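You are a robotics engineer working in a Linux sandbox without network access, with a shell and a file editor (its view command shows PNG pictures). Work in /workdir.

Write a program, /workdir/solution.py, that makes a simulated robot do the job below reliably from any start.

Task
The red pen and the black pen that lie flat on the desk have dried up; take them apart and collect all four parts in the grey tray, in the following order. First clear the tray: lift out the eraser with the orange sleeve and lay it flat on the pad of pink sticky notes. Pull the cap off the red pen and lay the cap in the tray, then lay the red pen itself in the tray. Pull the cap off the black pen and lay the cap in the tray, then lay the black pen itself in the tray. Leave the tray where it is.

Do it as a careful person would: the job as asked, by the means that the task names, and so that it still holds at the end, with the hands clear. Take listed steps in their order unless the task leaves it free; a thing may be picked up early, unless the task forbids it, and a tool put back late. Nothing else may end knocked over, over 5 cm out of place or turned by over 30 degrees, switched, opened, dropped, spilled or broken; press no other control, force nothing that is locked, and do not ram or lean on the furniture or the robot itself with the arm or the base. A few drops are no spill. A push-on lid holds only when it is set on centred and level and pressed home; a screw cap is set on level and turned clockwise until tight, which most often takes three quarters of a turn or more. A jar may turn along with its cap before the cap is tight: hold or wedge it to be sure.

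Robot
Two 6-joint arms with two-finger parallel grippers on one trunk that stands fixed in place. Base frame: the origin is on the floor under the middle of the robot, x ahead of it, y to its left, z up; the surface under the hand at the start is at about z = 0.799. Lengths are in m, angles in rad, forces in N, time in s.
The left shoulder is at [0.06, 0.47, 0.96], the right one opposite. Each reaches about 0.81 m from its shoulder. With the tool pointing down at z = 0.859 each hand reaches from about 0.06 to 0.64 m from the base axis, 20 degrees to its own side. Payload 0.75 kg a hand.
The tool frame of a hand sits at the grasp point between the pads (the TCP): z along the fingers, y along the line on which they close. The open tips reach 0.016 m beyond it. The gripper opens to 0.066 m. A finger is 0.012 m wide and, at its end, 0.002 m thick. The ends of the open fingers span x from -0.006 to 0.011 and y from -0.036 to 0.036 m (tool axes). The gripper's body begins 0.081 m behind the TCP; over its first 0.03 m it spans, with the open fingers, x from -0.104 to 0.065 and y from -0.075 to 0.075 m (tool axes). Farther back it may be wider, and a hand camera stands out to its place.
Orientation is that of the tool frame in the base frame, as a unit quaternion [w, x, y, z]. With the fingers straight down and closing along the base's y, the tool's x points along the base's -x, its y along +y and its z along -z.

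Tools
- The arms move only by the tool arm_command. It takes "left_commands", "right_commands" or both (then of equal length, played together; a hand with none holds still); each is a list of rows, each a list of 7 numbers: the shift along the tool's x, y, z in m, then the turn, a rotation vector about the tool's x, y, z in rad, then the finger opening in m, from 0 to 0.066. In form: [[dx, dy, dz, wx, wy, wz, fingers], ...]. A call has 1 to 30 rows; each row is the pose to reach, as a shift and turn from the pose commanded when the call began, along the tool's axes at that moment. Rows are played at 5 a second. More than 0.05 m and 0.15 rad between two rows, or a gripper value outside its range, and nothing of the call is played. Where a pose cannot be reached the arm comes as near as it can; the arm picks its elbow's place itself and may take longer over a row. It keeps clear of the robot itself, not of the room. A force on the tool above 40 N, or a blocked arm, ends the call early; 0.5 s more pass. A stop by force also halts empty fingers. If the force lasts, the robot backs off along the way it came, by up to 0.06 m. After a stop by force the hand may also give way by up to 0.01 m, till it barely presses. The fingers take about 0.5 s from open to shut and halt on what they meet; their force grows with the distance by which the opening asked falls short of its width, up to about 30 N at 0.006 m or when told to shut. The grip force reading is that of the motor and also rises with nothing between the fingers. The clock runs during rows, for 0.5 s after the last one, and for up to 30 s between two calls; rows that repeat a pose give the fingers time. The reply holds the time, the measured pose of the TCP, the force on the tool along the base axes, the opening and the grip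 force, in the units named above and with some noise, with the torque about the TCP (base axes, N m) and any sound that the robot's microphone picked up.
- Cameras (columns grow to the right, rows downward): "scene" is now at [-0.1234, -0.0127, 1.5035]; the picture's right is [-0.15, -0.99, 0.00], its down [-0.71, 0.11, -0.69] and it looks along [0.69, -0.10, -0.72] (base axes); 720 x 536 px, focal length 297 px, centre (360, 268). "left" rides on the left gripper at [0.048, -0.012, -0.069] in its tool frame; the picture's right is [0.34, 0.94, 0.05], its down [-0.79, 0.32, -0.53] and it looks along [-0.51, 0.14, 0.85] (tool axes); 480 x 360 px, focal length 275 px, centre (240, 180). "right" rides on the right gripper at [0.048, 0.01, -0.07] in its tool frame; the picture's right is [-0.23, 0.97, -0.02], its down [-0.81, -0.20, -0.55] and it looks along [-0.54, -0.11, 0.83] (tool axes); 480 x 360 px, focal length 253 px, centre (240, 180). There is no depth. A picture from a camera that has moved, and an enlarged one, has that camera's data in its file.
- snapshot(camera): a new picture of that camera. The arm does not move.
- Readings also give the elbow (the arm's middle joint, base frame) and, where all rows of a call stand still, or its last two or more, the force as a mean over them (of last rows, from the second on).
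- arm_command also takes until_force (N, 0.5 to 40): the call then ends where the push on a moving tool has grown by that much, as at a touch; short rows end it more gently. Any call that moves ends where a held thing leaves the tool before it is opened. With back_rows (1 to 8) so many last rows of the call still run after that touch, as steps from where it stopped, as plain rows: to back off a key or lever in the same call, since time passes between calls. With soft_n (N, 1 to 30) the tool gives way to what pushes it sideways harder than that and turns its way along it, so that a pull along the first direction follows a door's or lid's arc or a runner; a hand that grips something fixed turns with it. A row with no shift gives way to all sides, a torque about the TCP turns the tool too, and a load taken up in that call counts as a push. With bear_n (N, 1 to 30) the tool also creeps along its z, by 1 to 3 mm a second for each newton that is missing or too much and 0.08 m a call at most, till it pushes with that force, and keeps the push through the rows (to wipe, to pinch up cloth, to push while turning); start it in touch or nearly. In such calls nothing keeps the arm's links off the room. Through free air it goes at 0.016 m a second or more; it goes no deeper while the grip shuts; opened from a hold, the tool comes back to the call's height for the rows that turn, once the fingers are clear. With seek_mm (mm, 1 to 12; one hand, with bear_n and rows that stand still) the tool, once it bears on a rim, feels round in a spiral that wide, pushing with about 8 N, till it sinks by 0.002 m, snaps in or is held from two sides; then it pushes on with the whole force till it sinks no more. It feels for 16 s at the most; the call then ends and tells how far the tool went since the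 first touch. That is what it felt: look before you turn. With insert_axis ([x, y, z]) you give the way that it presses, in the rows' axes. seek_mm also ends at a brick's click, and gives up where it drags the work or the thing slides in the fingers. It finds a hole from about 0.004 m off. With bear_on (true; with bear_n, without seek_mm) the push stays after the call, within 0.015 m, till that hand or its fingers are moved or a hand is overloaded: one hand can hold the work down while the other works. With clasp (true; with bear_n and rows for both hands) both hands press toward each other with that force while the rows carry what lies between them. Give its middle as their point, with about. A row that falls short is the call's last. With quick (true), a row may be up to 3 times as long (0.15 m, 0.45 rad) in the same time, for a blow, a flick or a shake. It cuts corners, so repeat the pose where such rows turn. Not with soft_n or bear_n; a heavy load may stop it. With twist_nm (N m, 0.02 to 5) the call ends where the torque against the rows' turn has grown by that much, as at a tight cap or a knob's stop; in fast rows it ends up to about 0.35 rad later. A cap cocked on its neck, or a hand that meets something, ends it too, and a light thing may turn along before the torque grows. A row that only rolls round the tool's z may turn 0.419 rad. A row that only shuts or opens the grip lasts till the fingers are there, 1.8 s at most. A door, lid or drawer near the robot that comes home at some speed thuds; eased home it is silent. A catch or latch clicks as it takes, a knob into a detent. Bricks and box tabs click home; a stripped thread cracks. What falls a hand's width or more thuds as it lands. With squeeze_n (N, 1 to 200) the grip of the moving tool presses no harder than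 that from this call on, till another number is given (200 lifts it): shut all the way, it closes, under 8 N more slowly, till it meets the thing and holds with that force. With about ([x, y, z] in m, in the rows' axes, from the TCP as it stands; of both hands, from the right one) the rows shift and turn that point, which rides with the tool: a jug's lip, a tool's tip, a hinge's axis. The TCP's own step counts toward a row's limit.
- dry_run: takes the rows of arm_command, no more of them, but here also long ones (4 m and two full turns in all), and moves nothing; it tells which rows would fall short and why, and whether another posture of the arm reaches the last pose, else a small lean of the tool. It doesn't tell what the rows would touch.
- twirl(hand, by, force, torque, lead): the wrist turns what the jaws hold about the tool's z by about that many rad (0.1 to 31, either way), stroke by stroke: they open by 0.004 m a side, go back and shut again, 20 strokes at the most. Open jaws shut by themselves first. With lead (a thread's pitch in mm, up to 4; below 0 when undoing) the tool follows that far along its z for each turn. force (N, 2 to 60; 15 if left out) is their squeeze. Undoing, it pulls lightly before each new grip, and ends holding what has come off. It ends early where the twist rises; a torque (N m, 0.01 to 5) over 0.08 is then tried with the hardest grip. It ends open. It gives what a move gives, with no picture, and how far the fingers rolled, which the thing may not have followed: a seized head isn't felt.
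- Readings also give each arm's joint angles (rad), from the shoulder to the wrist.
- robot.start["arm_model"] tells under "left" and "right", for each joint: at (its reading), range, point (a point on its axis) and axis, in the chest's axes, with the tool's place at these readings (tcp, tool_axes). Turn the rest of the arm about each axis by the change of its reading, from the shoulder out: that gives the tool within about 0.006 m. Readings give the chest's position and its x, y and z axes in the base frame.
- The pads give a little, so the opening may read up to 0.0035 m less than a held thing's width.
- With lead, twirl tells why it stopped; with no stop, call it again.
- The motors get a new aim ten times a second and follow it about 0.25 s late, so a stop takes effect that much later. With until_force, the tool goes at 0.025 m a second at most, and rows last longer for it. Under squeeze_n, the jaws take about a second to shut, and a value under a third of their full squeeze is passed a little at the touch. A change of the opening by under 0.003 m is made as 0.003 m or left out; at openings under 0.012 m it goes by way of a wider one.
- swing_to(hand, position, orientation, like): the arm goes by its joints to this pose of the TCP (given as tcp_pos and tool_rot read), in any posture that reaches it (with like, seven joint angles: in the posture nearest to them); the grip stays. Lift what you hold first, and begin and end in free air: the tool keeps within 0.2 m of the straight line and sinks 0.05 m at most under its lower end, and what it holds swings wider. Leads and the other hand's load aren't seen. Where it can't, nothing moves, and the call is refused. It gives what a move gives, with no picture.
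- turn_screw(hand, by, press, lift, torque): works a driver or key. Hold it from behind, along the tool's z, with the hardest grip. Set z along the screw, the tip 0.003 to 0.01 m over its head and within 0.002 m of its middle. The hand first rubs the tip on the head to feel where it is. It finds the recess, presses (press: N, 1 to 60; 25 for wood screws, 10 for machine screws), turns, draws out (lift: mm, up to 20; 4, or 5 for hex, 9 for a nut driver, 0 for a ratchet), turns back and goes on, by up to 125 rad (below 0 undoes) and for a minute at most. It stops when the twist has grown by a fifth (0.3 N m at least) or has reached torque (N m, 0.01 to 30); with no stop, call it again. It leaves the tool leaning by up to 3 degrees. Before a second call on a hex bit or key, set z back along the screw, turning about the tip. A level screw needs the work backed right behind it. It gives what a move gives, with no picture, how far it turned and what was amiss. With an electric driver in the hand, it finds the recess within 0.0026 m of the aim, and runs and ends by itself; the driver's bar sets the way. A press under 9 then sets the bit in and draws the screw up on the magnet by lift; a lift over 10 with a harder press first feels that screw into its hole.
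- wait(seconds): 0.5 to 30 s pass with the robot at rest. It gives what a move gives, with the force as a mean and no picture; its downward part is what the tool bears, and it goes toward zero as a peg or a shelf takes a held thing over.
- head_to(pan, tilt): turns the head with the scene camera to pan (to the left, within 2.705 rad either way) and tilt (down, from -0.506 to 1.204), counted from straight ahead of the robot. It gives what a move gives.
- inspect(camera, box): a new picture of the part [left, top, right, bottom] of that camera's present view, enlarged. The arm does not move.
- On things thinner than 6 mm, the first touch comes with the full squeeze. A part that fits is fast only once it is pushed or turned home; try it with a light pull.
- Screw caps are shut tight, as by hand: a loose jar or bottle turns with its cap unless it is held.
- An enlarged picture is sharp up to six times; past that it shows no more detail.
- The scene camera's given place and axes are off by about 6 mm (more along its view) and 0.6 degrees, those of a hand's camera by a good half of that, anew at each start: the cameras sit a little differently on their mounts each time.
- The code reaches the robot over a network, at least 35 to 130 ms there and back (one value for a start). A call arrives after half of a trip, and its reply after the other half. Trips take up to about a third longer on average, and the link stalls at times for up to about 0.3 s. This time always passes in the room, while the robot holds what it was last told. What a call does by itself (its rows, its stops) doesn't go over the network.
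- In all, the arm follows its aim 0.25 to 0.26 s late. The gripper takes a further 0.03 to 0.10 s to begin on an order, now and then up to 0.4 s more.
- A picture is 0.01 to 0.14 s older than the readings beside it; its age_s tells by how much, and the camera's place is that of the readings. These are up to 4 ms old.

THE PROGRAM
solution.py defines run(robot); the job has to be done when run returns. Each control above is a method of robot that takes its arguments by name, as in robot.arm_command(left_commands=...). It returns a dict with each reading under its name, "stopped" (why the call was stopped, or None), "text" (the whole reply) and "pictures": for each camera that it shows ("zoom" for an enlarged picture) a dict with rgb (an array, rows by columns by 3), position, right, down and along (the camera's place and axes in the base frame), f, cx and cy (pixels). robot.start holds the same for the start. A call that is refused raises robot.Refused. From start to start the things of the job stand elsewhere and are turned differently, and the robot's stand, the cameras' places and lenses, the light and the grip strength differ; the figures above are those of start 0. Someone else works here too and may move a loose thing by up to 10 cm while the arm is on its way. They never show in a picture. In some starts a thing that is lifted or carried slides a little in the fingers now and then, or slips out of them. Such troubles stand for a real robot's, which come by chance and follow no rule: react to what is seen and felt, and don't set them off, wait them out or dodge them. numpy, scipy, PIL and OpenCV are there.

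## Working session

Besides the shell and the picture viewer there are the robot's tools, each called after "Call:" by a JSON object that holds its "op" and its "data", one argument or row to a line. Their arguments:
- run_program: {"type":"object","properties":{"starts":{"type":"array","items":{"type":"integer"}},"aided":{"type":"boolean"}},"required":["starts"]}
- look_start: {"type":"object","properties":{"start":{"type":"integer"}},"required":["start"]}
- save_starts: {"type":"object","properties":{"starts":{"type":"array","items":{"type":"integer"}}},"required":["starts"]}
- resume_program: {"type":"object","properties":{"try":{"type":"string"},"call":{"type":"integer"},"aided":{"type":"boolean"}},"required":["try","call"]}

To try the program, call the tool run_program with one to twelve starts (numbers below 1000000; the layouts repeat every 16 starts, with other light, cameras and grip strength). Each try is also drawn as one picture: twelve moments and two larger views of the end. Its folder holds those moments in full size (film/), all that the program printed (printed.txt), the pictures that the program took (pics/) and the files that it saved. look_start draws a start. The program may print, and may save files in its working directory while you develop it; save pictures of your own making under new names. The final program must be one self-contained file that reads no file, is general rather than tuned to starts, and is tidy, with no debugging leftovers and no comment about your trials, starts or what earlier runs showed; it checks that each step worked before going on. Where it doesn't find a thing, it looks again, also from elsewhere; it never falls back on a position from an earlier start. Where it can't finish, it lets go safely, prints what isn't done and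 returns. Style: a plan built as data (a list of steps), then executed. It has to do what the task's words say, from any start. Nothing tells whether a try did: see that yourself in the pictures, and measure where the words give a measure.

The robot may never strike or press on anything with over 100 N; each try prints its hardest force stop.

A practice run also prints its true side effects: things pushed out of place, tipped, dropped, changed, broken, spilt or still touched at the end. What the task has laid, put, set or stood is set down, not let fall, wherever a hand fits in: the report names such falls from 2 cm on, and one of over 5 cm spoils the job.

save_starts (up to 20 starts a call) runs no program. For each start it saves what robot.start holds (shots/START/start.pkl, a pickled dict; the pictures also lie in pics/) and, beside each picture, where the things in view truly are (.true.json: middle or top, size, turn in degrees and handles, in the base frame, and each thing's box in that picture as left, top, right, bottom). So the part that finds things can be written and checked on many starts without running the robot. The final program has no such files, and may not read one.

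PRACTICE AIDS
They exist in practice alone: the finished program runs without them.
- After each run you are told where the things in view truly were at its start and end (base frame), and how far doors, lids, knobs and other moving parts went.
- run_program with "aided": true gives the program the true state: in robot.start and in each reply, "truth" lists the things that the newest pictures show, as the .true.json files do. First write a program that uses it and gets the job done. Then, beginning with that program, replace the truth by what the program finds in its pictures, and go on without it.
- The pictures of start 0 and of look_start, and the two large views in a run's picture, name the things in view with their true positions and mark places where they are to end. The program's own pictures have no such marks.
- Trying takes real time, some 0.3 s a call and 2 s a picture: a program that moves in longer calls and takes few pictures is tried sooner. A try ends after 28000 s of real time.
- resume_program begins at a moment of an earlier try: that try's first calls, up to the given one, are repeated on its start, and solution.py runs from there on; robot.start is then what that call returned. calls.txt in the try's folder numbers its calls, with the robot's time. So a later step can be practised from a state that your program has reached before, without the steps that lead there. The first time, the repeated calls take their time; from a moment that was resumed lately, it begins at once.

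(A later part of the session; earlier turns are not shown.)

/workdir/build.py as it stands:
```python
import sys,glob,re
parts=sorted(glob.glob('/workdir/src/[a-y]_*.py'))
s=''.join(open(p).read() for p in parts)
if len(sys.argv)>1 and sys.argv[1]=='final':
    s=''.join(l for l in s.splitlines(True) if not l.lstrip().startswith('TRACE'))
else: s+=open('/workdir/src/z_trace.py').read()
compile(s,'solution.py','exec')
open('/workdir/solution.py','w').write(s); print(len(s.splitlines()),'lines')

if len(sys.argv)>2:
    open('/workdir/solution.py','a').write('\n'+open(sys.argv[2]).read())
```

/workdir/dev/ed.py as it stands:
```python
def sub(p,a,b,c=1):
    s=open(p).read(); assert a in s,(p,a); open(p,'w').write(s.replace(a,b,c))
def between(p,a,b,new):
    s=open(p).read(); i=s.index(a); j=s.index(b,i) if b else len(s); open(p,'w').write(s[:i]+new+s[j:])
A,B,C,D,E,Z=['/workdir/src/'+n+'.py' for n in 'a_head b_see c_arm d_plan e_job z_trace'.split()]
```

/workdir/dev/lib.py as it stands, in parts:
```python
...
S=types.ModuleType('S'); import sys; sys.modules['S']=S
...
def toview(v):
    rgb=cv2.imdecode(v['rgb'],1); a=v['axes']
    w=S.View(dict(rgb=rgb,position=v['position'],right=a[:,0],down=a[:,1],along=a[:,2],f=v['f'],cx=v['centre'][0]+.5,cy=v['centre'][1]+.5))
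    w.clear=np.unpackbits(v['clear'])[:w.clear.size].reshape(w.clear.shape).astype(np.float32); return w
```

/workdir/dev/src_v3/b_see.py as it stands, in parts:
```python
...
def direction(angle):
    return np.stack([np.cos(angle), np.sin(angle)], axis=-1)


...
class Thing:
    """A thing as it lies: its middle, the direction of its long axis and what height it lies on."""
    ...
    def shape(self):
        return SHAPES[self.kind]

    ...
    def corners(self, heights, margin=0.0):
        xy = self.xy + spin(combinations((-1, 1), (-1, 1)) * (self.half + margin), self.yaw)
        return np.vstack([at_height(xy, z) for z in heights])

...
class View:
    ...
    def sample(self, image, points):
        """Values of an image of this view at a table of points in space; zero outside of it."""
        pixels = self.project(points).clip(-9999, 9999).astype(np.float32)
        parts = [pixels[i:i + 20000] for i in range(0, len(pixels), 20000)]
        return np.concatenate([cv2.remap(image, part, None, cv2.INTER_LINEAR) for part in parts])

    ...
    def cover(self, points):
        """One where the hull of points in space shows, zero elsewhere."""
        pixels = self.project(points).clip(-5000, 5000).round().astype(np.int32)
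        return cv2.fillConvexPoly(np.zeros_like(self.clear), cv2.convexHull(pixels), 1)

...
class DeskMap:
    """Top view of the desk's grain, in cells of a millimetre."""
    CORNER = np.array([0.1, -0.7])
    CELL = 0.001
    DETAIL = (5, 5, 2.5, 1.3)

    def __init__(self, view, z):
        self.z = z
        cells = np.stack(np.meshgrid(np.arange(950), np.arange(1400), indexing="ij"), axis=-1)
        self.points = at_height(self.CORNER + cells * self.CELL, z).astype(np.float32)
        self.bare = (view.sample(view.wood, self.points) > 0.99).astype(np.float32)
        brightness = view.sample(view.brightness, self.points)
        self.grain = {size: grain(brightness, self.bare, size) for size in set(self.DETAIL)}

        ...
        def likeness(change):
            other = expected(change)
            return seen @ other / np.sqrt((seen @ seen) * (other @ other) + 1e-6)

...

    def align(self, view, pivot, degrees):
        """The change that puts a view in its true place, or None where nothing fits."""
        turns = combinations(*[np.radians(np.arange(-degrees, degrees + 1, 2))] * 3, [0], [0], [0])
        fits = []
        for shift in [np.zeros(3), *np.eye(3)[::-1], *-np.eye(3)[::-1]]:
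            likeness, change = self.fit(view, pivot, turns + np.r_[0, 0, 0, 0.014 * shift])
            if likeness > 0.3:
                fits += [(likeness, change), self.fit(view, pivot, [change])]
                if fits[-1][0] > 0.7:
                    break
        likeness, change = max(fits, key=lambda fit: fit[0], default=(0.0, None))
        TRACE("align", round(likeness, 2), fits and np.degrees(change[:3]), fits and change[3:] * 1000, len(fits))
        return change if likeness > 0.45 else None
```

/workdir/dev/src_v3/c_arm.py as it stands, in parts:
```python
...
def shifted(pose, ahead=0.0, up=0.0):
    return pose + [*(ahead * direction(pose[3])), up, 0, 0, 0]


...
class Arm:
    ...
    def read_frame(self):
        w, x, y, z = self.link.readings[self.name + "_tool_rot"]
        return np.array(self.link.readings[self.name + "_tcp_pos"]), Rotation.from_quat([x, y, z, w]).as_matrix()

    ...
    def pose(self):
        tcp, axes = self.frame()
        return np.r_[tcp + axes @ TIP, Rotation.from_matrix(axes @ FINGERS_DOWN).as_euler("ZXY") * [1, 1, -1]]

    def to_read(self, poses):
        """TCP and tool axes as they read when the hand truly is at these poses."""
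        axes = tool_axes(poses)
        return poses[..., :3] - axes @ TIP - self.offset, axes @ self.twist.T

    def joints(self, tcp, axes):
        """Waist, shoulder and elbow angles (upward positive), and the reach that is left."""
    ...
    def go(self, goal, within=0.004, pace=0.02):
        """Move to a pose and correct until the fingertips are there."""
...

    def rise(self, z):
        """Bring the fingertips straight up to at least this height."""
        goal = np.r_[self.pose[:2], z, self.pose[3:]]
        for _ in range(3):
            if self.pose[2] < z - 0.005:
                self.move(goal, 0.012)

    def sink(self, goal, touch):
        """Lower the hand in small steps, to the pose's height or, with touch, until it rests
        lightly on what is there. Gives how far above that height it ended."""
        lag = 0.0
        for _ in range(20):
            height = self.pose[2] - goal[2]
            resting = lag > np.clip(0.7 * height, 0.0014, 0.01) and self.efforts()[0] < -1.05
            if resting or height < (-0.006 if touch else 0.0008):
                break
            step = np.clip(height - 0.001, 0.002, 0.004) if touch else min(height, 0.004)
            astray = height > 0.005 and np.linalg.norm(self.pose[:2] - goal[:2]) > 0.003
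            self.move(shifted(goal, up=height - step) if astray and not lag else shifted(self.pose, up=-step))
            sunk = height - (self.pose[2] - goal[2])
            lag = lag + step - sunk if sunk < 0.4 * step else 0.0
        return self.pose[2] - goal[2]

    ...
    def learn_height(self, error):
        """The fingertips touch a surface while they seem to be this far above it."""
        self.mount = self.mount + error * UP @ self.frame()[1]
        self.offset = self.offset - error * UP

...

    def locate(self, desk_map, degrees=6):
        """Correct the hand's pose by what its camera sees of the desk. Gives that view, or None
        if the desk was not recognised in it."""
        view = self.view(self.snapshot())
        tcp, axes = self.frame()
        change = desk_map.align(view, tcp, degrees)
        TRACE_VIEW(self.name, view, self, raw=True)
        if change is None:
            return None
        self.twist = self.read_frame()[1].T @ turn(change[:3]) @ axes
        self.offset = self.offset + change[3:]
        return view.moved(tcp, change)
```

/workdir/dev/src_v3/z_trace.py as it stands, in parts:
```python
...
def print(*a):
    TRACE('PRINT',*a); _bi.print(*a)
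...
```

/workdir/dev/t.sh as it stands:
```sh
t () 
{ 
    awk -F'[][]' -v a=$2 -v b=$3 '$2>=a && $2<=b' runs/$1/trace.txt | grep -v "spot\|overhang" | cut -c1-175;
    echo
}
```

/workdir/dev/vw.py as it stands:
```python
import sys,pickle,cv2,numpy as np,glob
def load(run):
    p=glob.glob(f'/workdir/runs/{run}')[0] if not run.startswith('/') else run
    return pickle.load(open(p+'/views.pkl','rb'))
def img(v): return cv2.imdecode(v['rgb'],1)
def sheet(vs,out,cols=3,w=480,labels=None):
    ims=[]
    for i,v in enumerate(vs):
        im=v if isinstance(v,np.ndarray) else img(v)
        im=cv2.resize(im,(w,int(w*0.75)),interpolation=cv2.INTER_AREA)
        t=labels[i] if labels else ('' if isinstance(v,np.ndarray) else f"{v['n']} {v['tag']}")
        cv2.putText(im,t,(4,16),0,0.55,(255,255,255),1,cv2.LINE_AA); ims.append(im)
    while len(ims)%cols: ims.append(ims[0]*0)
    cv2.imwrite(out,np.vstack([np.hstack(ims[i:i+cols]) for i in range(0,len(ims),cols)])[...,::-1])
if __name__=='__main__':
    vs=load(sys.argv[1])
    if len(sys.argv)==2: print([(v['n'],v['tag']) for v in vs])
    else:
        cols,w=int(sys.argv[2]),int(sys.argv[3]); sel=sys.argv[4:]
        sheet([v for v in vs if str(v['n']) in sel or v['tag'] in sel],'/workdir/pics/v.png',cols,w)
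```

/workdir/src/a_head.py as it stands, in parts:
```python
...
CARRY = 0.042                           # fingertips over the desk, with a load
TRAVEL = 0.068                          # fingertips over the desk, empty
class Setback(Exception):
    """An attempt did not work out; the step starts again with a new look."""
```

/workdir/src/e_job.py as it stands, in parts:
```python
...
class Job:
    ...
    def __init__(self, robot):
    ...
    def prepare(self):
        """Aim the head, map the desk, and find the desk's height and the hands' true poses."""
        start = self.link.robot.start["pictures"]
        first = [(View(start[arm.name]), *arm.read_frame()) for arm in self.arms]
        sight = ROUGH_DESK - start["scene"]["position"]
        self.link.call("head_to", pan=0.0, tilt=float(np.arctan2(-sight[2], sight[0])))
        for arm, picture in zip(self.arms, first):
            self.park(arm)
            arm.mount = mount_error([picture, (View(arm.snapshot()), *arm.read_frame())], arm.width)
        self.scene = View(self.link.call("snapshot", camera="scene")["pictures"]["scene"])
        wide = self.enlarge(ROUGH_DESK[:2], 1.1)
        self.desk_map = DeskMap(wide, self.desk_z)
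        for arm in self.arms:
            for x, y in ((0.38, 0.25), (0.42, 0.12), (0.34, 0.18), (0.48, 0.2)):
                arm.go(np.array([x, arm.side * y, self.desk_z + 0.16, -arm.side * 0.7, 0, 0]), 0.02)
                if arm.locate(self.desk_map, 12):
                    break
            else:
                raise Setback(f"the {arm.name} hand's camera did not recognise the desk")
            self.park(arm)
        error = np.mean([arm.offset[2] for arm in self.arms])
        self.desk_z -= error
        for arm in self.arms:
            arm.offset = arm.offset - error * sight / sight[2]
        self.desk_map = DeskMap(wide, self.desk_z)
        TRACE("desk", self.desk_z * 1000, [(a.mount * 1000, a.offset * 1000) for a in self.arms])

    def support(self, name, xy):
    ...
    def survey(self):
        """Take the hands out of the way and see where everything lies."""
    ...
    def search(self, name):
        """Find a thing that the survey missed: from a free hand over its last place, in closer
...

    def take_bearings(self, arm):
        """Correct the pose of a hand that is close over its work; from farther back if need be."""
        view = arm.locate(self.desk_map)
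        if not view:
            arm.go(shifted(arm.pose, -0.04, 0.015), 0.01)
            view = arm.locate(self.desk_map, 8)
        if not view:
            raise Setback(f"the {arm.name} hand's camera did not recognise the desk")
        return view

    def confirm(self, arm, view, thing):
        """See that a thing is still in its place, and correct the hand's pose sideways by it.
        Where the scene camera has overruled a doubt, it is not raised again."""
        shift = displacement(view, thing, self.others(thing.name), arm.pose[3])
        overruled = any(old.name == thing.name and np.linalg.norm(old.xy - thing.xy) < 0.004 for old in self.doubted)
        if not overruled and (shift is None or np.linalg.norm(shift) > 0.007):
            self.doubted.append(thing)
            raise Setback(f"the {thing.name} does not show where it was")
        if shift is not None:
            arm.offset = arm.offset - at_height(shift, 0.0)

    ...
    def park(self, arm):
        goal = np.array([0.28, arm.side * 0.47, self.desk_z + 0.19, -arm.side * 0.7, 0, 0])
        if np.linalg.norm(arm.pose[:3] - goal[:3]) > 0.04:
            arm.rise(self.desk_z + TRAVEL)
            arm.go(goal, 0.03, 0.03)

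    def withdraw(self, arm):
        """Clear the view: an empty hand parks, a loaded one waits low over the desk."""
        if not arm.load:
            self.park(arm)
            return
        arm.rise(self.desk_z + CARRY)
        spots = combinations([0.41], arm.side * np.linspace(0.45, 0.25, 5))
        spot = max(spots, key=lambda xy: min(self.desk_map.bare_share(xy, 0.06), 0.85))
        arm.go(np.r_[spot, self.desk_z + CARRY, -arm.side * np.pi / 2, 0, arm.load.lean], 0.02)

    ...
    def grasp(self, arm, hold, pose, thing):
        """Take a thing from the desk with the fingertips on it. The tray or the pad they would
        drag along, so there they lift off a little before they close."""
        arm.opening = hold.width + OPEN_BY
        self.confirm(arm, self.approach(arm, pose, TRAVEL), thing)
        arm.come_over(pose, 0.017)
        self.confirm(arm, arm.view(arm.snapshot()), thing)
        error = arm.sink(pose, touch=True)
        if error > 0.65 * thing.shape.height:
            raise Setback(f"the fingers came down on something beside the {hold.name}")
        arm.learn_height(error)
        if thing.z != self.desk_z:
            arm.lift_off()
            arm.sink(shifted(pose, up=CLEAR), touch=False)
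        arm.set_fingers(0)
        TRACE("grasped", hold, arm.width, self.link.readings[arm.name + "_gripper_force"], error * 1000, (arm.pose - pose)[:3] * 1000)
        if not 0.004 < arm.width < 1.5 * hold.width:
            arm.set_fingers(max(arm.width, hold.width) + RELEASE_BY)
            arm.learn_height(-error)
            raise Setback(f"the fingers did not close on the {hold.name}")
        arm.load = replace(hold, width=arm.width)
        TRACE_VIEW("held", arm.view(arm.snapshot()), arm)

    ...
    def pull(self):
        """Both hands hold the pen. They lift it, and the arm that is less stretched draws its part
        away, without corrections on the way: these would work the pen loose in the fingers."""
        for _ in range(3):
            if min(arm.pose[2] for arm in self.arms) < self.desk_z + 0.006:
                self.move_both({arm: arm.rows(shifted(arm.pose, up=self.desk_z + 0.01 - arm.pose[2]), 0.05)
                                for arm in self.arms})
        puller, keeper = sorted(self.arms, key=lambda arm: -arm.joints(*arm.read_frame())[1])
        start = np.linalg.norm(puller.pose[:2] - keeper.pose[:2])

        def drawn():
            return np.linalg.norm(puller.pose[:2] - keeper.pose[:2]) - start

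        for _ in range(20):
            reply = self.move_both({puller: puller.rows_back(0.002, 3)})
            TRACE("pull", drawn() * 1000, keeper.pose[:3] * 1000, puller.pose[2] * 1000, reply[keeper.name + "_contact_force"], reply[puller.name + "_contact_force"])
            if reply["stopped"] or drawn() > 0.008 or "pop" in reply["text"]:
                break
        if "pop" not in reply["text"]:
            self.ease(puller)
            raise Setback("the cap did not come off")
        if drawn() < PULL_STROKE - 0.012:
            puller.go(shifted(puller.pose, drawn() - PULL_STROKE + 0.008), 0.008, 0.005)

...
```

```bash
cd /workdir && python3 - <<'E'
import glob,re,numpy as np,json
out=[]
for d in sorted(glob.glob('runs/019*')+glob.glob('runs/020*')+glob.glob('runs/023*')+glob.glob('runs/027*')):
    L=open(d+'/trace.txt').read().splitlines(); first={}; arm=None
    for l in L:
        m=re.search(r'move (left|right)',l)
        if m: arm=m[1]
        if 'grasped' in l: first.setdefault(arm,[]).append(round(float(l.split(') ')[1].split()[2])))
    dl=[l for l in L if '] desk ' in l][0]; v=[float(x) for x in re.findall(r'-?\d+\.\d*',dl)]
    n=d.split('start')[1]; t={x['name']:x for x in json.load(open(glob.glob(f'shots/{n}/pics/*scene.true.json')[0]))['things'] if 'centre' in x}
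    print(n,'dz %.0f'%(v[0]-1000*t['grey stamp tray']['foot_top_z'][0]),'L',v[1:4],first.get('left',[])[:3],'R',v[7:10],first.get('right',[])[:3])
E
ls runs/027_start64/pics | head -8
```

```text
17 dz -5 L [0.1, 2.1, -1.1] [3, 0] R [-0.9, -3.0, 8.4] [1, 1, 0]
26 dz 1 L [-3.8, -3.3, -1.0] [-2, 1] R [-8.7, 0.6, 3.6] [-1, -2, 0]
28 dz -5 L [-0.7, -0.6, -0.8] [0, 0, 2] R [-1.4, -2.1, -0.6] [2, -1]
30 dz 3 L [-1.6, 2.5, 2.4] [-3, 2, -2] R [-1.0, -1.2, 0.8] [0, -2]
31 dz -6 L [-4.8, 2.1, 1.6] [4, 0] R [2.0, 2.6, -4.7] [2, 2, 2]
33 dz -4 L [1.5, 1.1, -1.3] [3, -1] R [-1.1, -0.3, -0.3] [0, 2, 0]
32 dz 3 L [-1.2, 0.8, 0.0] [-2, 0] R [-2.5, -0.4, 1.0] [-2, -1, 1]
36 dz -1 L [1.2, -3.5, 3.7] [2, 0] R [0.0, 0.0, 0.0] [7, 2, 0]
38 dz 3 L [-5.2, 2.8, 1.9] [] R [-3.3, 2.0, 5.9] [2]
41 dz 2 L [-2.0, 0.4, 2.9] [-1, 1, -1] R [-1.3, -0.3, -1.1] [-1, -1, 0]
46 dz 3 L [-3.7, 1.0, 1.1] [2, -2, 1] R [-4.8, -2.2, 1.3] [-1, 0]
50 dz -2 L [-1.5, 0.6, 3.9] [0, 1] R [2.3, 1.0, -3.0] [0, 2, 0]
55 dz 0 L [-4.0, 0.9, 0.8] [0] R [-1.2, 2.4, -1.1] []
56 dz -2 L [-0.3, 2.3, 3.3] [1, 0, -1] R [-0.9, -0.5, 2.6] [1, 0]
18 dz -4 L [-2.2, 3.9, -0.5] [1, 0, -1] R [2.6, -1.8, 4.2] [2, 0, 0]
38 dz 4 L [-5.2, 2.8, 1.9] [-2, 0] R [-3.3, 2.0, 5.9] [-1, 0, 0]
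55 dz -0 L [-4.0, 0.8, 1.0] [1, 4, -3] R [-1.2, 2.4, -1.1] [2, 0, 0]
57 dz 2 L [-2.1, 0.9, 2.1] [0, 1] R [-3.1, -0.1, -2.4] [-1, 0, 0]
96 dz 4 L [-10.1, 0.9, 4.3] [-3, 1] R [-5.8, 1.2, -0.3] [-2, 0, 1]
21 dz 2 L [-4.3, -0.4, 0.0] [-3, 2] R [4.2, -1.2, -1.1] [0, -1, 0]
27 dz 2 L [-3.4, -3.1, 1.0] [0, 0, -1] R [-5.4, -1.3, 5.2] [0, -1, -1]
40 dz 3 L [0.0, 0.0, 0.0] [-1, -2, 2] R [0.9, -1.2, 2.1] [0, 0]
48 dz 2 L [-3.5, 2.4, 6.6] [-1, 0] R [-2.5, 0.4, 3.6] [0, -1, 0]
49 dz -1 L [0.0, 0.7, 0.5] [0, 0] R [0.1, 1.3, 2.5] [0, 1, -1]
64 dz -6 L [-0.3, 0.5, -3.1] [-3, 4, 1] R [0.5, -0.0, 6.0] [8, 3, -1]
73 dz 0 L [1.2, 1.0, 2.0] [1, 0] R [-1.1, -1.2, 4.2] [0, 0, 1]
76 dz -5 L [-3.2, -1.5, 3.3] [2, 3, 0] R [2.2, 0.5, -0.3] [3, 0]
94 dz 3 L [-0.7, -3.1, 5.4] [-5, 3, -1] R [3.8, -4.1, -2.9] [-2, -2]
95 dz -2 L [3.8, -1.5, 3.0] [0, 0] R [-2.5, -1.8, 2.1] [0, 0, 0]
97 dz -0 L [-0.9, 3.3, 0.3] [-1, 1] R [-8.3, 1.6, 8.3] [-1, 1, -1]
99 dz 4 L [2.6, -0.1, -2.7] [-3, 0, 0] R [-0.4, -0.2, 3.6] [-3, 0]
000_left.json
000_left.png
000_right.json
000_right.png
000_scene.json
000_scene.png
003_left.json
003_left.png
```

```bash
cd /workdir && source dev/t.sh; t 027_start99 115 127 | cut -c1-160;  t 027_start99 158 166 | cut -c1-160; t 027_start49 157 163 | cut -c1-160
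```

```text
[115]   move right [588.8  14.6 852.1] [ 68.8 -18.   36. ] err [2.4 0.4 1.5] [-0.  -0.3  0.2] [-25.4, -22.6, -0.2] [-8.  5.] 0.012
[116]   move right [592.4  24.  839.1] [ 68.8 -18.   36. ] err [ 0.4 -0.1  0.5] [-0.1 -0.   0.3] [-25.2, -22.5, 0.9] [-8.5  1.5] 0.012
[117]   move right [592.8  23.9 835.6] [ 68.7 -18.   36.3] err [-0.6 -0.3 -3.6] [ 0.1  0.3 -0.6] [-24.9, -21.4, 1.6] [-9.   0.3] 0.012
[118]   move right [592.2  23.5 828. ] [ 68.9 -17.8  35.7] err [-0.8 -1.4 -1.9] [ 0.1  0.2 -0.5] [-25.1, -22.4, 2.0] [-9.3  0.5] 0.012
[119]   move right [591.4  22.1 822. ] [ 68.9 -17.6  35.2] err [-0.   0.7 -1.1] [-0.1 -0.1  0.2] [7.5, 5.8, 5.0] [-10.3 -10.4] 0.012
[120]   move right [591.3  22.9 817. ] [ 68.9 -17.7  35.4] err [ 0.1 -0.3  1.1] [-0.1 -0.   0.1] [7.3, 5.7, 5.1] [-10.6 -10.7] 0.012
[121]   move right [591.5  22.6 814.1] [ 68.7 -17.8  35.5] err [0.2 0.3 2.7] [0.2 0.  0. ] [3.5, 3.7, 5.1] [-10.9 -10. ] 0.012
[121] set down red cap 2.693 [592.4  24.  808.6] -111.185
[124]   move right [591.1  22.8 846.6] [ 68.8 -17.5  35.5] err [ 0.8  0.5 -3.1] [ 0.1 -0.1 -0.3] [-0.7, -2.2, -7.5] [ 9.7 10.9] 0.019
[125]   move right [591.9  23.4 872.6] [ 68.9 -17.7  35.3] err [0.9 0.9 5.7] [-0.3 -0.1  0.5] [-13.4, -11.6, 0.8] [-8.3 -4.9] 0.019
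[126] NOTE arm_command stopped in row 3 (right hand): the force on the tool passed its limit at 52 N (the readings are from after the stop); the commanded pose 
[126]   move right [ 280.  -470.   994.6] [40.1  0.   0. ] err [ 300.8  475.8 -151.5] [ 28.6 -15.9  31.7] [-17.2, -14.5, 1.3] [-8.6  0.4] 0.019
[127]   move right [ 280.  -470.   994.6] [40.1  0.   0. ] err [4.3 4.8 3.1] [ 0.6 -0.1  1.9] [13.2, 0.5, 2.8] [ 4.8 -8.8] 0.019

[158]   move left [561.5  20.9 816.3] [-81.8   8.2  35.8] err [ 1.6 -1.1  2.4] [0.  0.5 0.4] [6.4, -4.3, 5.6] [-11.2 -12.2] 0.006
[158] set down red barrel 2.426 [566.2   5.1 808.6] -81.442
[161]   move left [562.5  19.3 846.6] [-81.5   8.4  36.3] err [-0.9  0.2 -8. ] [-0.3 -0.7 -0.5] [-4.1, 2.2, -8.3] [10.3 13. ] 0.014
[162] NOTE arm_command stopped in row 1 (left hand): the force on the tool passed its limit at 40 N (the readings are from after the stop); the commanded pose i
[162]   move left [562.5  19.3 846.6] [-81.5   8.4  36.3] err [-0.6  0.8  0.5] [-0.2 -0.2 -0.3] [-21.3, 14.8, -2.4] [-3.2  8.5] 0.014
[163]   move left [561.9  20.1 872.6] [-81.7   8.3  36. ] err [-1.  -0.1 -7.6] [-0.2 -0.6 -0.4] [-3.7, 2.0, -8.9] [11.1 13.5] 0.014
[164] NOTE arm_command stopped in row 1 (left hand): the force on the tool passed its limit at 40 N (the readings are from after the stop); the commanded pose i
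[164]   move left [561.9  20.1 872.6] [-81.7   8.3  36. ] err [-0.3  0.6  0.2] [ 0.2 -0.1  0. ] [-13.3, 8.2, -2.1] [-3.1  4.3] 0.014
[165]   move left [280.  470.  994.6] [-40.1   0.    0. ] err [-0.8 -4.3  9.4] [ 0.2 -0.2  1.7] [13.9, -1.4, 4.4] [  4.6 -10.9] 0.014

[159]   move right [596.6 -17.5 845.4] [ 90.6 -17.3  36.6] err [-0.3  1.7 -5.4] [0.4 0.3 0. ] [-2.5, -2.3, -8.6] [11.1 13.1] 0.013
[160] NOTE arm_command stopped in row 1 (right hand): the force on the tool passed its limit at 40 N (the readings are from after the stop); the commanded pose 
[160]   move right [596.6 -17.5 845.4] [ 90.6 -17.3  36.6] err [0.  0.1 2. ] [ 0.2 -0.2  0.1] [-16.7, -12.5, -1.4] [-3.8  5.6] 0.013
[161]   move right [596.6 -17.4 871.4] [ 90.8 -17.5  36.7] err [-0.5  0.7 -5.5] [ 0.3  0.5 -0.3] [13.2, 10.1, -5.6] [10.2  5.9] 0.013
[162] NOTE arm_command stopped in row 1 (right hand): the force on the tool passed its limit at 40 N (the readings are from after the stop); the commanded pose 
[162]   move right [596.6 -17.4 871.4] [ 90.8 -17.5  36.7] err [0.5 0.4 2.9] [ 0.2 -0.2 -0.1] [-27.9, -18.6, -2.4] [-6.7  6. ] 0.013
[163]   move right [ 280.  -470.   993.4] [40.1  0.   0. ] err [-2.3  3.5  6.6] [-0.4  0.1  2.1] [13.1, 1.4, 4.5] [  3.9 -11. ] 0.013
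```

```bash
cd /workdir && python3 - <<'E'
import pickle,numpy as np
np.set_printoptions(precision=3,suppress=True,linewidth=200)
L=pickle.load(open('runs/027_start99/log.pkl','rb'))
print(L[0][2]['arm_model']['right']['range'])
for n in (114,115,116,121,124,125,126,127):
    c,k,o=L[n]
    if 'right_joint angles' in o: print(n,o['t'],np.array(o['right_joint angles']),o['right_tcp_pos'],o['right_tool_rot'],len(k.get('right_commands',[])))
print(np.array(L[126][1]['right_commands'])[:5]); print(L[126][2]['text'][:600]); print(L[126][2]['stopped'])
E
```

```text
[[-3.05433, 3.05433], [-1.81514, 1.22173], [0.0, 0.0], [0.03491, 3.10669], [-3.05433, 3.05433], [-1.8326, 2.19911], [-3.05433, 3.05433]]
115 139.5 [ 0.7    1.073  0.     0.604  0.084  0.754 -0.595] [0.6043, 0.0028, 0.8685] [0.346, -0.549, 0.759, 0.056] 5
116 140.5 [ 0.709  1.155  0.     0.487  0.077  0.791 -0.576] [0.606, 0.0116, 0.8545] [0.345, -0.548, 0.76, 0.058] 2
121 144.2 [ 0.709  1.182  0.     0.503  0.075  0.757 -0.574] [0.605, 0.0108, 0.8318] [0.339, -0.549, 0.762, 0.057] 1
124 147.0 [ 0.709  1.169  0.     0.438  0.068  0.84  -0.565] [0.6053, 0.0113, 0.8586] [0.337, -0.549, 0.763, 0.056] 3
125 148.2 [ 0.709  1.189  0.     0.284  0.061  0.963 -0.552] [0.6061, 0.0121, 0.8933] [0.341, -0.547, 0.762, 0.057] 3
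126 149.2 [ 0.703  1.08   0.     0.586  0.054  0.846 -0.545] [0.595, -0.0054, 0.8585] [0.306, -0.547, 0.778, 0.049] 20
127 153.8 [-0.021 -0.38   0.     2.114  0.017  1.365 -0.682] [0.3087, -0.4716, 1.0127] [0.024, -0.323, 0.946, 0.001] 20
[[-0.004 -0.009 -0.033  0.022 -0.005  0.019  0.019]
 [ 0.009 -0.008 -0.048  0.023  0.021  0.038  0.019]
 [ 0.023 -0.006 -0.064  0.025  0.049  0.058  0.019]
 [ 0.039 -0.003 -0.083  0.026  0.081  0.082  0.019]
 [ 0.057 -0.001 -0.103  0.027  0.116  0.109  0.019]]
t: 149.2
left_tcp_pos: [0.3032, 0.459, 1.0279]
left_tool_rot: [0.025, 0.348, 0.937, -0.027]
left_contact_force: [-2.3, -0.3, -1.4]
left_wrist_torque: [-0.02, -0.21, -0.02]
left_width: 0.0136
left_gripper_force: 0.1
left_joint angles: [-0.009, -0.394, 0.0, 2.073, 0.066, 1.436, -0.73]
left_elbow: [0.0, 0.4691, 1.2602]
right_tcp_pos: [0.595, -0.0054, 0.8585]
right_tool_rot: [0.306, -0.547, 0.778, 0.049]
right_contact_force: [-17.2, -14.5, 1.3]
right_wrist_torque: [0.0, -0.15, -0.01]
right_width: 0.0189
right_gripper_force: 0.1
right_joint angles: [0.703, 1.08, 0.0, 0.586, 0.054, 0.846, -0.545]
ri
stopped in row 3 (right hand): the force on the tool passed its limit at 52 N (the readings are from after the stop); the commanded pose is now the measured one
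```

```bash
cd /workdir && PYTHONPATH=dev python3 - <<'E'
from ed import *
sub(C,'''    def rise(self, z):
        """Bring the fingertips straight up to at least this height."""
        goal = np.r_[self.pose[:2], z, self.pose[3:]]
''','''    def rise(self, z, spare=0.0):
        """Bring the fingertips up to at least this height. They go straight up, unless that would
        stretch a far-reaching arm further or leave it less than this reach to spare."""
        goal = np.r_[self.pose[:2], z, self.pose[3:]]
        spare = max(spare, min(self.joints(*self.read_frame())[1], 0.018))
        (waist, _, _), left = self.joints(*self.to_read(goal))
        goal[:2] -= max(spare - left, 0) * direction(waist)
''')
sub(E,'''            arm.rise(self.desk_z + TRAVEL)
            arm.go(goal, 0.03, 0.03)''','''            arm.rise(self.desk_z + CARRY)
            arm.rise(self.desk_z + TRAVEL, 0.04)
            arm.go(goal, 0.03, 0.03)''')
sub(C,"height < (-0.006 if touch else 0.0008)","height < (-0.012 if touch else 0.0008)")
sub(C,'''        for _ in range(20):
            height''','''        for _ in range(24):
            height''')
sub(E,'''        """Take a thing from the desk with the fingertips on it. The tray or the pad they would
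        drag along, so there they lift off a little before they close."""''','''        """Take a thing from the desk with the fingertips on it. The tray or the pad they would
        drag along, so there they lift off a little before they close. A touch that comes much
        too early may be on the thing itself, so only a little is learnt from it."""''')
sub(E,'''        if error > 0.65 * thing.shape.height:
''','''        if error > 0.65 * thing.shape.height:
            arm.learn_height(0.003)
''')
sub(E,"arm.learn_height(-error)","arm.learn_height(-max(error, 0))")
E
python3 build.py; python3 - <<'E'
import glob,pickle,numpy as np
for d in sorted(glob.glob('/workdir/runs/027*')):
    L=pickle.load(open(d+'/log.pkl','rb'))
    e=np.array([(min(o['left_joint angles'][3],o['right_joint angles'][3]),i) for i,(c,k,o) in enumerate(L) if 'left_joint angles' in o])
    print(d[-2:],[(float(a),int(b)) for a,b in e[np.argsort(e[:,0])[:4]]])
E
source dev/t.sh; n=$(grep "set down eraser" runs/027_start94/trace.txt | head -1 | sed 's/\[\([0-9]*\)\].*/\1/'); t 027_start94 $((n-20)) $((n+3)) | cut -c1-150
```

```text
1453 lines
21 [(0.555, 52), (0.614, 51), (0.632, 269), (0.635, 165)]
27 [(0.482, 131), (0.576, 130), (0.606, 122), (0.607, 129)]
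40 [(0.56, 210), (0.625, 349), (0.646, 209), (0.646, 200)]
48 [(0.641, 302), (0.698, 300), (0.702, 267), (0.703, 301)]
49 [(0.489, 264), (0.592, 254), (0.593, 255), (0.599, 161)]
64 [(0.63, 303), (0.635, 339), (0.663, 411), (0.67, 328)]
73 [(0.7, 150), (0.726, 195), (0.726, 267), (0.761, 149)]
76 [(0.579, 209), (0.634, 195), (0.635, 194), (0.651, 197)]
94 [(0.393, 36), (0.52, 28), (0.52, 33), (0.522, 34)]
95 [(0.539, 336), (0.592, 301), (0.623, 334), (0.623, 335)]
97 [(0.408, 275), (0.522, 274), (0.545, 267), (0.545, 266)]
99 [(0.284, 125), (0.438, 124), (0.476, 117), (0.485, 118)]
[28]   move left [663.7 132.6 807. ] [16.  -6.1 42.1] err [ 0.3 -1.3 -1.3] [ 0.1 -0.  -0. ] [-16.5, 11.6, 3.5] [-9.5 -2.1] 0.039
[29]   move left [664.  131.3 803.8] [16.1 -6.2 42.1] err [-0.4 -0.2  0.4] [ 0.1 -0.  -0. ] [-9.7, 7.4, 4.1] [-10.1  -4.7] 0.039
[30]   move left [663.6 131.1 802.2] [16.2 -6.2 42.1] err [-0.2 -1.1 -0.2] [-0.4 -0.   0.1] [10.7, -7.5, 6.4] [-13.  -14.2] 0.039
[31]   move left [663.4 129.9 800. ] [15.9 -6.2 42.2] err [ 0.3 -0.1  1.5] [-0.3  0.3  0.3] [14.2, -10.0, 5.5] [-11.4 -13.8] 0.039
[32]   move left [663.7 129.8 807.2] [15.6 -5.9 42.5] err [-1.3 -0.6 -0. ] [ 0.5 -0.3 -0.6] [14.1, -11.1, -0.5] [-1.2 -4.4] 0.039
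[33]   move left [662.3 129.2 808.4] [16.1 -6.3 41.9] err [ 0.2  0.2 -0.1] [ 0.   0.1 -0.1] [5.9, -3.4, -4.5] [5.2 4.5] 0.039
[34] grasped Hold(name='eraser', along=-0.003, skew=-0.13962634015954636, lean=0.7330382858376184, width=0.020953566832502483) 0.02 23.8 -4.521 [-0.9 
[36]   move left [662.9 128.2 842. ] [15.9 -6.5 42. ] err [ 4.5 -1.8  8.5] [ 0.3 -0.6  0.6] [-0.4, 1.8, -8.3] [11.1 12.1] 0.02
[37]   move left [584.4 282.3 842. ] [22.4  0.  42. ] err [-3.1  1.7 11.7] [-0.4 -0.9  0.1] [15.1, -9.3, -4.7] [ 6.6 -9.5] 0.02
[38]   move left [584.4 282.3 842. ] [22.4  0.  42. ] err [1.4 0.8 1.5] [ 0.2 -0.3  0.1] [-13.8, 9.0, 2.6] [-8.5  9.3] 0.02
[39] align 0.52 [-1.2  1.6 -1.3] [ 4.8 -8.3  5.4] 10
[39] still there? pad 0.635 0.941 [0.  0.5]
[40]   move left [612.2 293.8 850.8] [22.4  0.  42. ] err [-0.4 -3.   1.2] [-0.1 -0.1 -0.4] [-15.4, 7.1, 2.7] [-8.8  8.9] 0.02
[41]   move left [621.4 297.6 837.8] [22.4  0.  42. ] err [-0.3  0.9  0.3] [-0.1  0.5  0.1] [-14.4, 5.8, 4.8] [-10.9   5.4] 0.02
[42]   move left [621.1 298.5 834.2] [22.3  0.5 42.1] err [ 1.8 -0.3  0.9] [ 0.1 -0.5  0.4] [0.1, -0.9, 4.8] [-9.3 -7.9] 0.02
[43]   move left [622.9 298.2 831.1] [22.4  0.  42.5] err [-0.5  0.8 -0.9] [ 0.   0.4 -0.2] [-4.1, 1.0, 4.4] [-9.1 -3.4] 0.02
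[44]   move left [622.4 299.  826.2] [22.4  0.4 42.3] err [0.4 0.1 0.5] [ 0.1 -0.2  0.2] [1.9, -2.5, 4.4] [-8.6 -9.3] 0.02
[45]   move left [622.8 299.1 822.7] [22.5  0.2 42.5] err [-0.4  0.4  0.8] [0.  0.1 0. ] [3.9, -2.7, 4.8] [ -9.1 -11.5] 0.02
[46]   move left [622.4 299.5 819.5] [22.5  0.3 42.5] err [0.4 0.2 1.7] [ 0.1 -0.1  0.1] [2.7, -2.2, 6.3] [-11.2 -12.3] 0.02
[47]   move left [622.8 299.8 817.2] [22.6  0.3 42.7] err [ 0.8 -0.1  4.1] [-0.2  0.1  0.2] [-5.4, 2.3, 10.3] [-17.2  -9.3] 0.02
[48]   move left [623.6 299.7 817.4] [22.4  0.4 42.9] err [ 1.1 -0.1  3.6] [-0.2 -0.1  0.5] [-6.4, 2.9, 12.5] [-20.3 -11.1] 0.02
[48] set down eraser 8.149 [624.  299.1 810.3] 30.389
[51]   move left [623.8 299.9 842. ] [22.4  0.3 42.9] err [-0.1 -0.7 -3.9] [ 0.4 -0.5 -0.1] [3.8, 0.1, -6.9] [7.2 5.3] 0.027
```

```bash
cd /workdir && grep -h "\] align" runs/027*/trace.txt | awk '{print $3}' | sort -n | awk '{a[NR]=$1} END{print NR,a[1],a[2],a[3],a[4],a[5],a[int(NR/10)],a[int(NR/2)]}'; grep "\] align 0\.\(5\|6[0-4]\)" runs/027*/trace.txt; python3 - <<'E'
import sys,re,glob; sys.path.insert(0,'/workdir/dev')
from vw import *
vs=[];lab=[]
for d in glob.glob('/workdir/runs/027*'):
    ns=[int(l[1:].split(']')[0]) for l in open(d+'/trace.txt') if '] align' in l and float(l.split()[2])<0.65]
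    for v in load(d):
        if v['n'] in ns and v.get('raw'): vs.append(v); lab.append(d[-2:]+' '+str(v['n']))
sheet(vs,'/workdir/pics/v.png',3,400,lab)
E
```

```text
204 0.52 0.54 0.59 0.63 0.64 0.7 0.78
runs/027_start73/trace.txt:[256] align 0.59 [-0.4 -0.3  0.2] [ 0.6 -0.1 -0.9] 14
runs/027_start76/trace.txt:[76] align 0.64 [ 1.1 -0.4 -0.6] [10.8  0.1  1. ] 14
runs/027_start76/trace.txt:[268] align 0.63 [-0.5  0.1 -0.2] [ 4.6  1.3 -1. ] 14
runs/027_start94/trace.txt:[20] align 0.54 [-1.1 -3.8 -2.3] [ -6.  -19.6   2.6] 14
runs/027_start94/trace.txt:[39] align 0.52 [-1.2  1.6 -1.3] [ 4.8 -8.3  5.4] 10
runs/027_start94/trace.txt:[291] align 0.64 [-0.  -0.4  0.2] [-0.6  1.4  2.2] 14
```

View /workdir/pics/v.png

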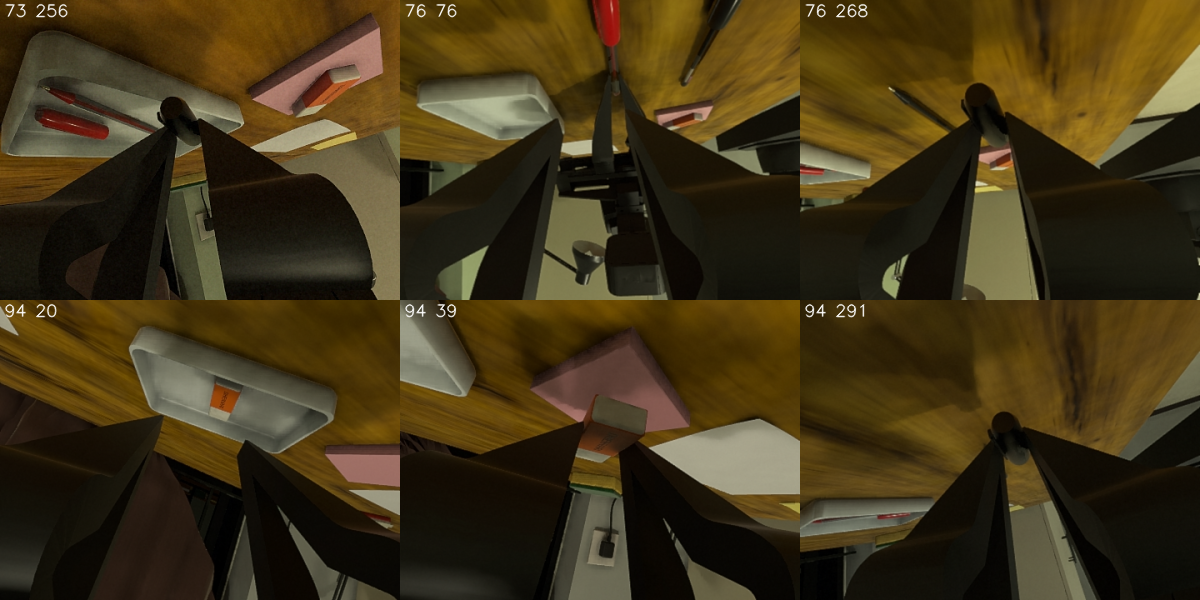

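```bash
cd /workdir && grep "align\|still\|desk" runs/027_start94/trace.txt | head -24 | cut -c1-170; python3 - <<'E'
import glob,re,numpy as np
a=[];b=[]
for d in glob.glob('/workdir/runs/027*')+glob.glob('/workdir/runs/023*'):
    L=open(d+'/trace.txt').read().splitlines()
    for i,l in enumerate(L):
        if 'still there' in l:
            v=[float(x) for x in re.findall(r'-?\d+\.\d*',l)]
            if v[0]>0.25: (a if 'align' in L[i-1] else b).append(abs(v[-1]))
for x in(a,b): print(len(x),np.percentile(x,[50,90,97,100]))
E
```

```text
[9] align 0.85 [ 2.  -3.1 -0.6] [-3.1 -0.9 -0.1] 2
[12] align 0.86 [ 0.5 -1.9  1.2] [-4.4  9.2  0.1] 2
[13] desk 800.005 [(array([-0.7, -3.1,  5.4]), array([-3.2, -0.9, -0.1])), (array([ 3.8, -4.1, -2.9]), array([-4.4,  9.2,  0.1]))]
[20] align 0.54 [-1.1 -3.8 -2.3] [ -6.  -19.6   2.6] 14
[20] still there? eraser 0.883 1.0 [ 0.  -5.5]
[24] still there? eraser 0.652 0.992 [-4.  -5.5]
[39] align 0.52 [-1.2  1.6 -1.3] [ 4.8 -8.3  5.4] 10
[39] still there? pad 0.635 0.941 [0.  0.5]
[60] align 0.65 [ 4.8 -2.3  1.9] [ -3.3  15.7 -13.4] 4
[60] still there? red pen 0.923 0.745 [4.  0.5]
[64] still there? red pen 0.819 0.688 [ 0.  -0.5]
[74] align 0.76 [-0.4 -0.  -0.6] [0.8 0.1 1.9] 2
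[94] align 0.7 [ 0.5  0.6 -0.5] [-0.9  1.2 -2.1] 14
[94] still there? red pen 0.902 0.845 [4.  0.5]
[97] still there? red pen 0.857 0.598 [-4.  1.]
[107] align 0.7 [-1.8 -0.3 -0.1] [-0.3 -3.  -0.6] 2
[107] still there? red pen 0.812 0.996 [0. 2.]
[110] still there? red pen 0.764 0.899 [-4.   0.5]
[147] align 0.76 [-0.7 -0.2  0.1] [-2.3  1.8 -0.2] 2
[169] align 0.7 [-3.7 -3.1 -1.3] [ 0.1 -9.  10.5] 2
[169] still there? red cap 0.95 0.885 [0.  0.5]
[172] still there? red cap 0.939 0.898 [0. 0.]
[184] align 0.75 [ 3.1 -0.8  1.5] [ 2.1  2.9 -3.9] 2
[184] still there? tray 0.798 0.31 [ 0.  -0.5]
237 [0.5  1.5  2.96 5.5 ]
149 [0.5 1.5 2.  5.5]
```

```bash
cd /workdir && cat dev/al.py dev/lib.py; nproc
```

```text
import sys,glob,re,time; sys.path[:0]=['/workdir/dev']
from lib import *; from vw import *
np.set_printoptions(precision=1,suppress=True,linewidth=200)
ims=[]
for a in sys.argv[1:]:
    run,ns=a.split(':'); d='/workdir/runs/'+run
    L=open(d+'/trace.txt').read().splitlines(); vs=load(d)
    z=float([l for l in L if '] desk ' in l][0].split()[2])/1000; M=S.DeskMap(toview(vs[0]),z)
    for n in ns.split(','):
        v=[v for v in vs if v['n']==int(n) and v['tag'] in('left','right')][0]; w=toview(v); t=time.time()
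        S.TRACE=lambda *x:print(run,n,*x,'%.1fs'%(time.time()-t))
        c=M.align(w,v['frame'][0],6)
        if c is not None: w=w.moved(v['frame'][0],c)
        m=((w.position[:2]+0.08*w.axes[:2,2]-M.CORNER)/M.CELL).astype(int); win=tuple(slice(k-130,k+130) for k in m)
        P=M.points[win]; mask=(w.sample(w.wood,P)>0.99)*(np.sum((P-w.position)**2,-1)/(w.position[2]-z)/w.f<0.004)*M.bare[win]
        g=S.grain(w.sample(S.blur(w.brightness,1.0),P),mask.astype(np.float32),2.5)
        ims+=[np.repeat(np.clip(128+60*x,0,255).astype(np.uint8)[::-1,::-1,None],3,2) for x in (g,M.grain[2.5][win]*(0.3+0.7*mask))]
while len(ims)%6: ims.append(ims[0]*0)
cv2.imwrite('/workdir/pics/v.png',np.vstack([np.hstack(ims[i:i+6]) for i in range(0,len(ims),6)]))
import glob,types
S=types.ModuleType('S'); import sys; sys.modules['S']=S
S.TRACE=S.TRACE_VIEW=S.TRACE_CALL=lambda *a,**k:None
exec(''.join(open(p).read() for p in sorted(glob.glob('/workdir/src/[a-y]_*.py'))),S.__dict__)
import numpy as np, cv2
def toview(v):
    rgb=cv2.imdecode(v['rgb'],1); a=v['axes']
    w=S.View(dict(rgb=rgb,position=v['position'],right=a[:,0],down=a[:,1],along=a[:,2],f=v['f'],cx=v['centre'][0]+.5,cy=v['centre'][1]+.5))
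    w.clear=np.unpackbits(v['clear'])[:w.clear.size].reshape(w.clear.shape).astype(np.float32); return w
2
```

```bash
cd /workdir && python3 dev/al.py 027_start94:20,39,60,291 027_start76:76,268
```

```text
027_start94 20 align 0.64 [-2.5 -2.9 -4.1] [ -7.3 -11.5   5.3] 14 6.9s
027_start94 39 align 0.52 [-0.7  1.7 -0.9] [ 5.  -9.4  5.4] 10 5.9s
027_start94 60 align 0.66 [ 4.9 -2.2  1.9] [ -3.2  15.7 -13.4] 4 3.9s
027_start94 291 align 0.63 [-0.  -0.4  0.2] [-0.6  1.4  2.2] 14 6.0s
027_start76 76 align 0.64 [ 1.  -0.3 -0.6] [11.   0.4  1.1] 14 6.5s
027_start76 268 align 0.63 [-0.4  0.1 -0.2] [ 4.6  1.2 -1.1] 14 6.4s
```

View /workdir/pics/v.png

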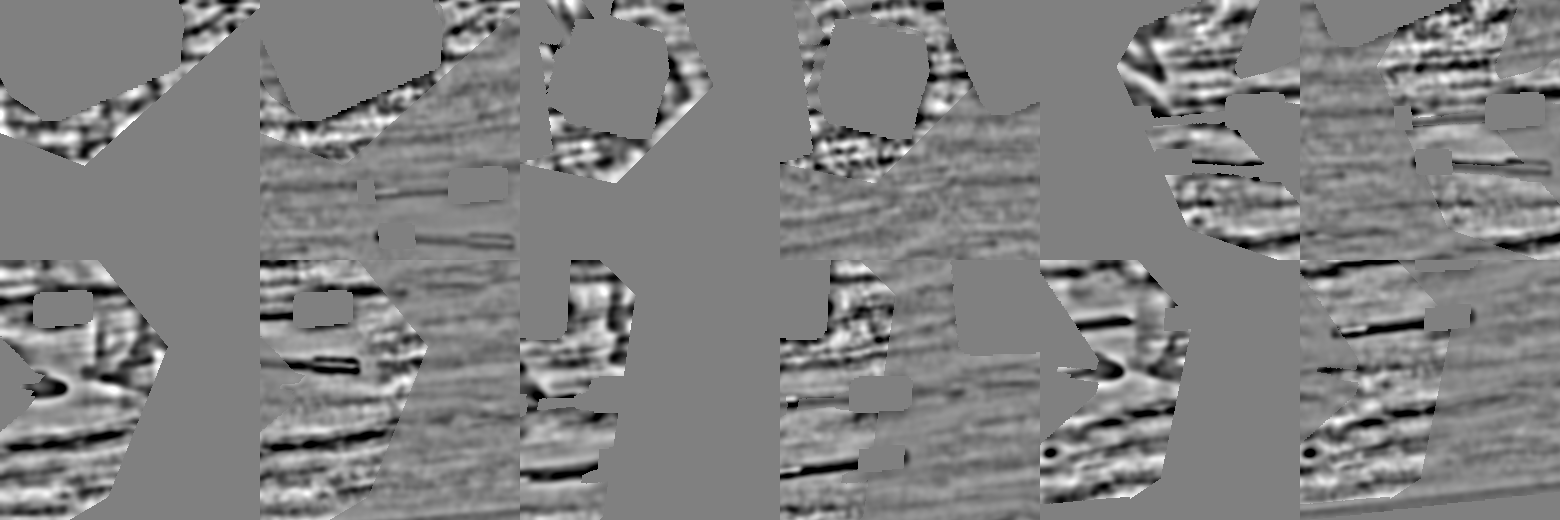

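```bash
cd /workdir && PYTHONPATH=dev python3 - <<'E'
from ed import *
sub(B,'''    """Top view of the desk's grain, in cells of a millimetre."""''','''    """Top view of the desk's grain, in cells of a millimetre, without the things on it."""''')
sub(B,"    def __init__(self, view, z):\n        self.z = z\n","    def __init__(self, view, z, things=()):\n        self.z = z\n")
sub(B,"        self.bare = (view.sample(view.wood, self.points) > 0.99).astype(np.float32)\n",
"""        hidden = sum(view.cover(thing.corners([thing.z, thing.top], 0.001)) for thing in things)
        self.bare = (view.sample(view.wood - hidden, self.points) > 0.99).astype(np.float32)
""")
sub(B,'''    def align(self, view, pivot, degrees):
        """The change that puts a view in its true place, or None where nothing fits."""''','''    def align(self, view, pivot, degrees, least):
        """The change that puts a view in its true place, or None where no fit has the least likeness."""''')
sub(B,"return change if likeness > 0.45 else None","return change if likeness > least else None")
sub(C,"def locate(self, desk_map, degrees=6):","def locate(self, desk_map, degrees=6, least=0.45):")
sub(C,"desk_map.align(view, tcp, degrees)","desk_map.align(view, tcp, degrees, least)")
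between(E,"    def take_bearings","    def confirm",'''    def take_bearings(self, arm):
        """Correct the pose of a hand that is close over its work; from farther back if the
        desk's grain matches only weakly there."""
        for least in (0.62, 0.55, 0.45):
            view = arm.locate(self.desk_map, least=least)
            if view:
                return view
            arm.go(shifted(arm.pose, -0.035, 0.012), 0.01)
        raise Setback(f"the {arm.name} hand's camera did not recognise the desk")

''')
sub(E,'''            arm.offset = arm.offset - error * sight / sight[2]
        self.desk_map = DeskMap(wide, self.desk_z)
''','''            arm.offset = arm.offset - error * sight / sight[2]
        self.survey()
        self.desk_map = DeskMap(wide, self.desk_z, self.things.values())
''')
E
python3 build.py; cat > dev/al2.py <<'E'
import sys,glob,re,time; sys.path[:0]=['/workdir/dev']
from lib import *; from vw import *
from multiprocessing import Pool
np.set_printoptions(precision=1,suppress=True,linewidth=200); cv2.setNumThreads(1)
def one(d):
    L=open(d+'/trace.txt').read().splitlines(); vs=load(d); out=[]
    z=float([l for l in L if '] desk ' in l][0].split()[2])/1000
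    first=[i for i,l in enumerate(L) if 'STEP' in l][0]; th={}
    for l in L[:first]:
        m=re.search(r'spot ([a-z ]+) \(array(.*)',l)
        if m:
            v=[float(x) for x in re.findall(r'-?[\d.]+',m[2])]
            if m[1] not in th or v[4]>th[m[1]].score: th[m[1]]=S.Thing(m[1],np.array(v[:2])/1000,np.radians(v[2]),z,v[3],v[4])
    M=S.DeskMap(toview(vs[0]),z,th.values())
    old={int(l[1:].split(']')[0]):[float(x) for x in re.findall(r'-?\d+\.\d*',l)] for l in L if '] align ' in l}
    for v in vs:
        if v.get('raw') and v['n']>14:
            got=[]; S.TRACE=lambda *x:got.append(x); M.align(toview(v),v['frame'][0],6,0.3)
            g=got[0]; o=old[v['n']]; out.append((int(d.split('start')[1]),v['n'],o[0]*100,g[1]*100,np.linalg.norm(g[3]-o[4:7]),np.linalg.norm(o[4:7]),np.linalg.norm(g[3])))
    return out
if __name__=='__main__':
    r=np.array(sum(Pool(2).map(one,['/workdir/runs/'+a for a in sys.argv[1:]]),[]))
    print(np.percentile(r[:,2:],[0,10,50,90,100],axis=0)); print(r[(r[:,4]>2.5)|(r[:,3]<64)])
E
OMP_NUM_THREADS=1 OPENBLAS_NUM_THREADS=1 python3 dev/al2.py 027_start94 027_start76 027_start73 027_start40 027_start27 027_start99
```

```text
1455 lines
[[52.  49.   0.1  0.3  0.3]
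 [67.  70.9  0.1  1.1  1.1]
 [74.5 79.   0.3  4.7  4.6]
 [82.  87.   0.8 10.1 10.4]
 [87.  91.   4.1 26.5 26.4]]
[[ 94.   20.   54.   55.    2.8  20.7  18.4]
 [ 94.   39.   52.   49.    4.1  11.   14.3]
 [ 73.  256.   59.   62.    2.1   1.1   2.8]]
```

```bash
cd /workdir && PYTHONPATH=dev python3 - <<'E'
from ed import *
sub(E,'''        for least in (0.62, 0.55, 0.45):
            view = arm.locate(self.desk_map, least=least)
            if view:
                return view
            arm.go(shifted(arm.pose, -0.035, 0.012), 0.01)
''','''        for failures, least in enumerate((0.66, 0.58, 0.45)):
            if failures:
                arm.go(shifted(arm.pose, -0.035, 0.012), 0.01)
            view = arm.locate(self.desk_map, 8 if failures else 6, least)
            if view:
                return view
''')
E
python3 build.py; rm -rf dev/src_v4; cp -r src dev/src_v4
```

```text
1456 lines
```

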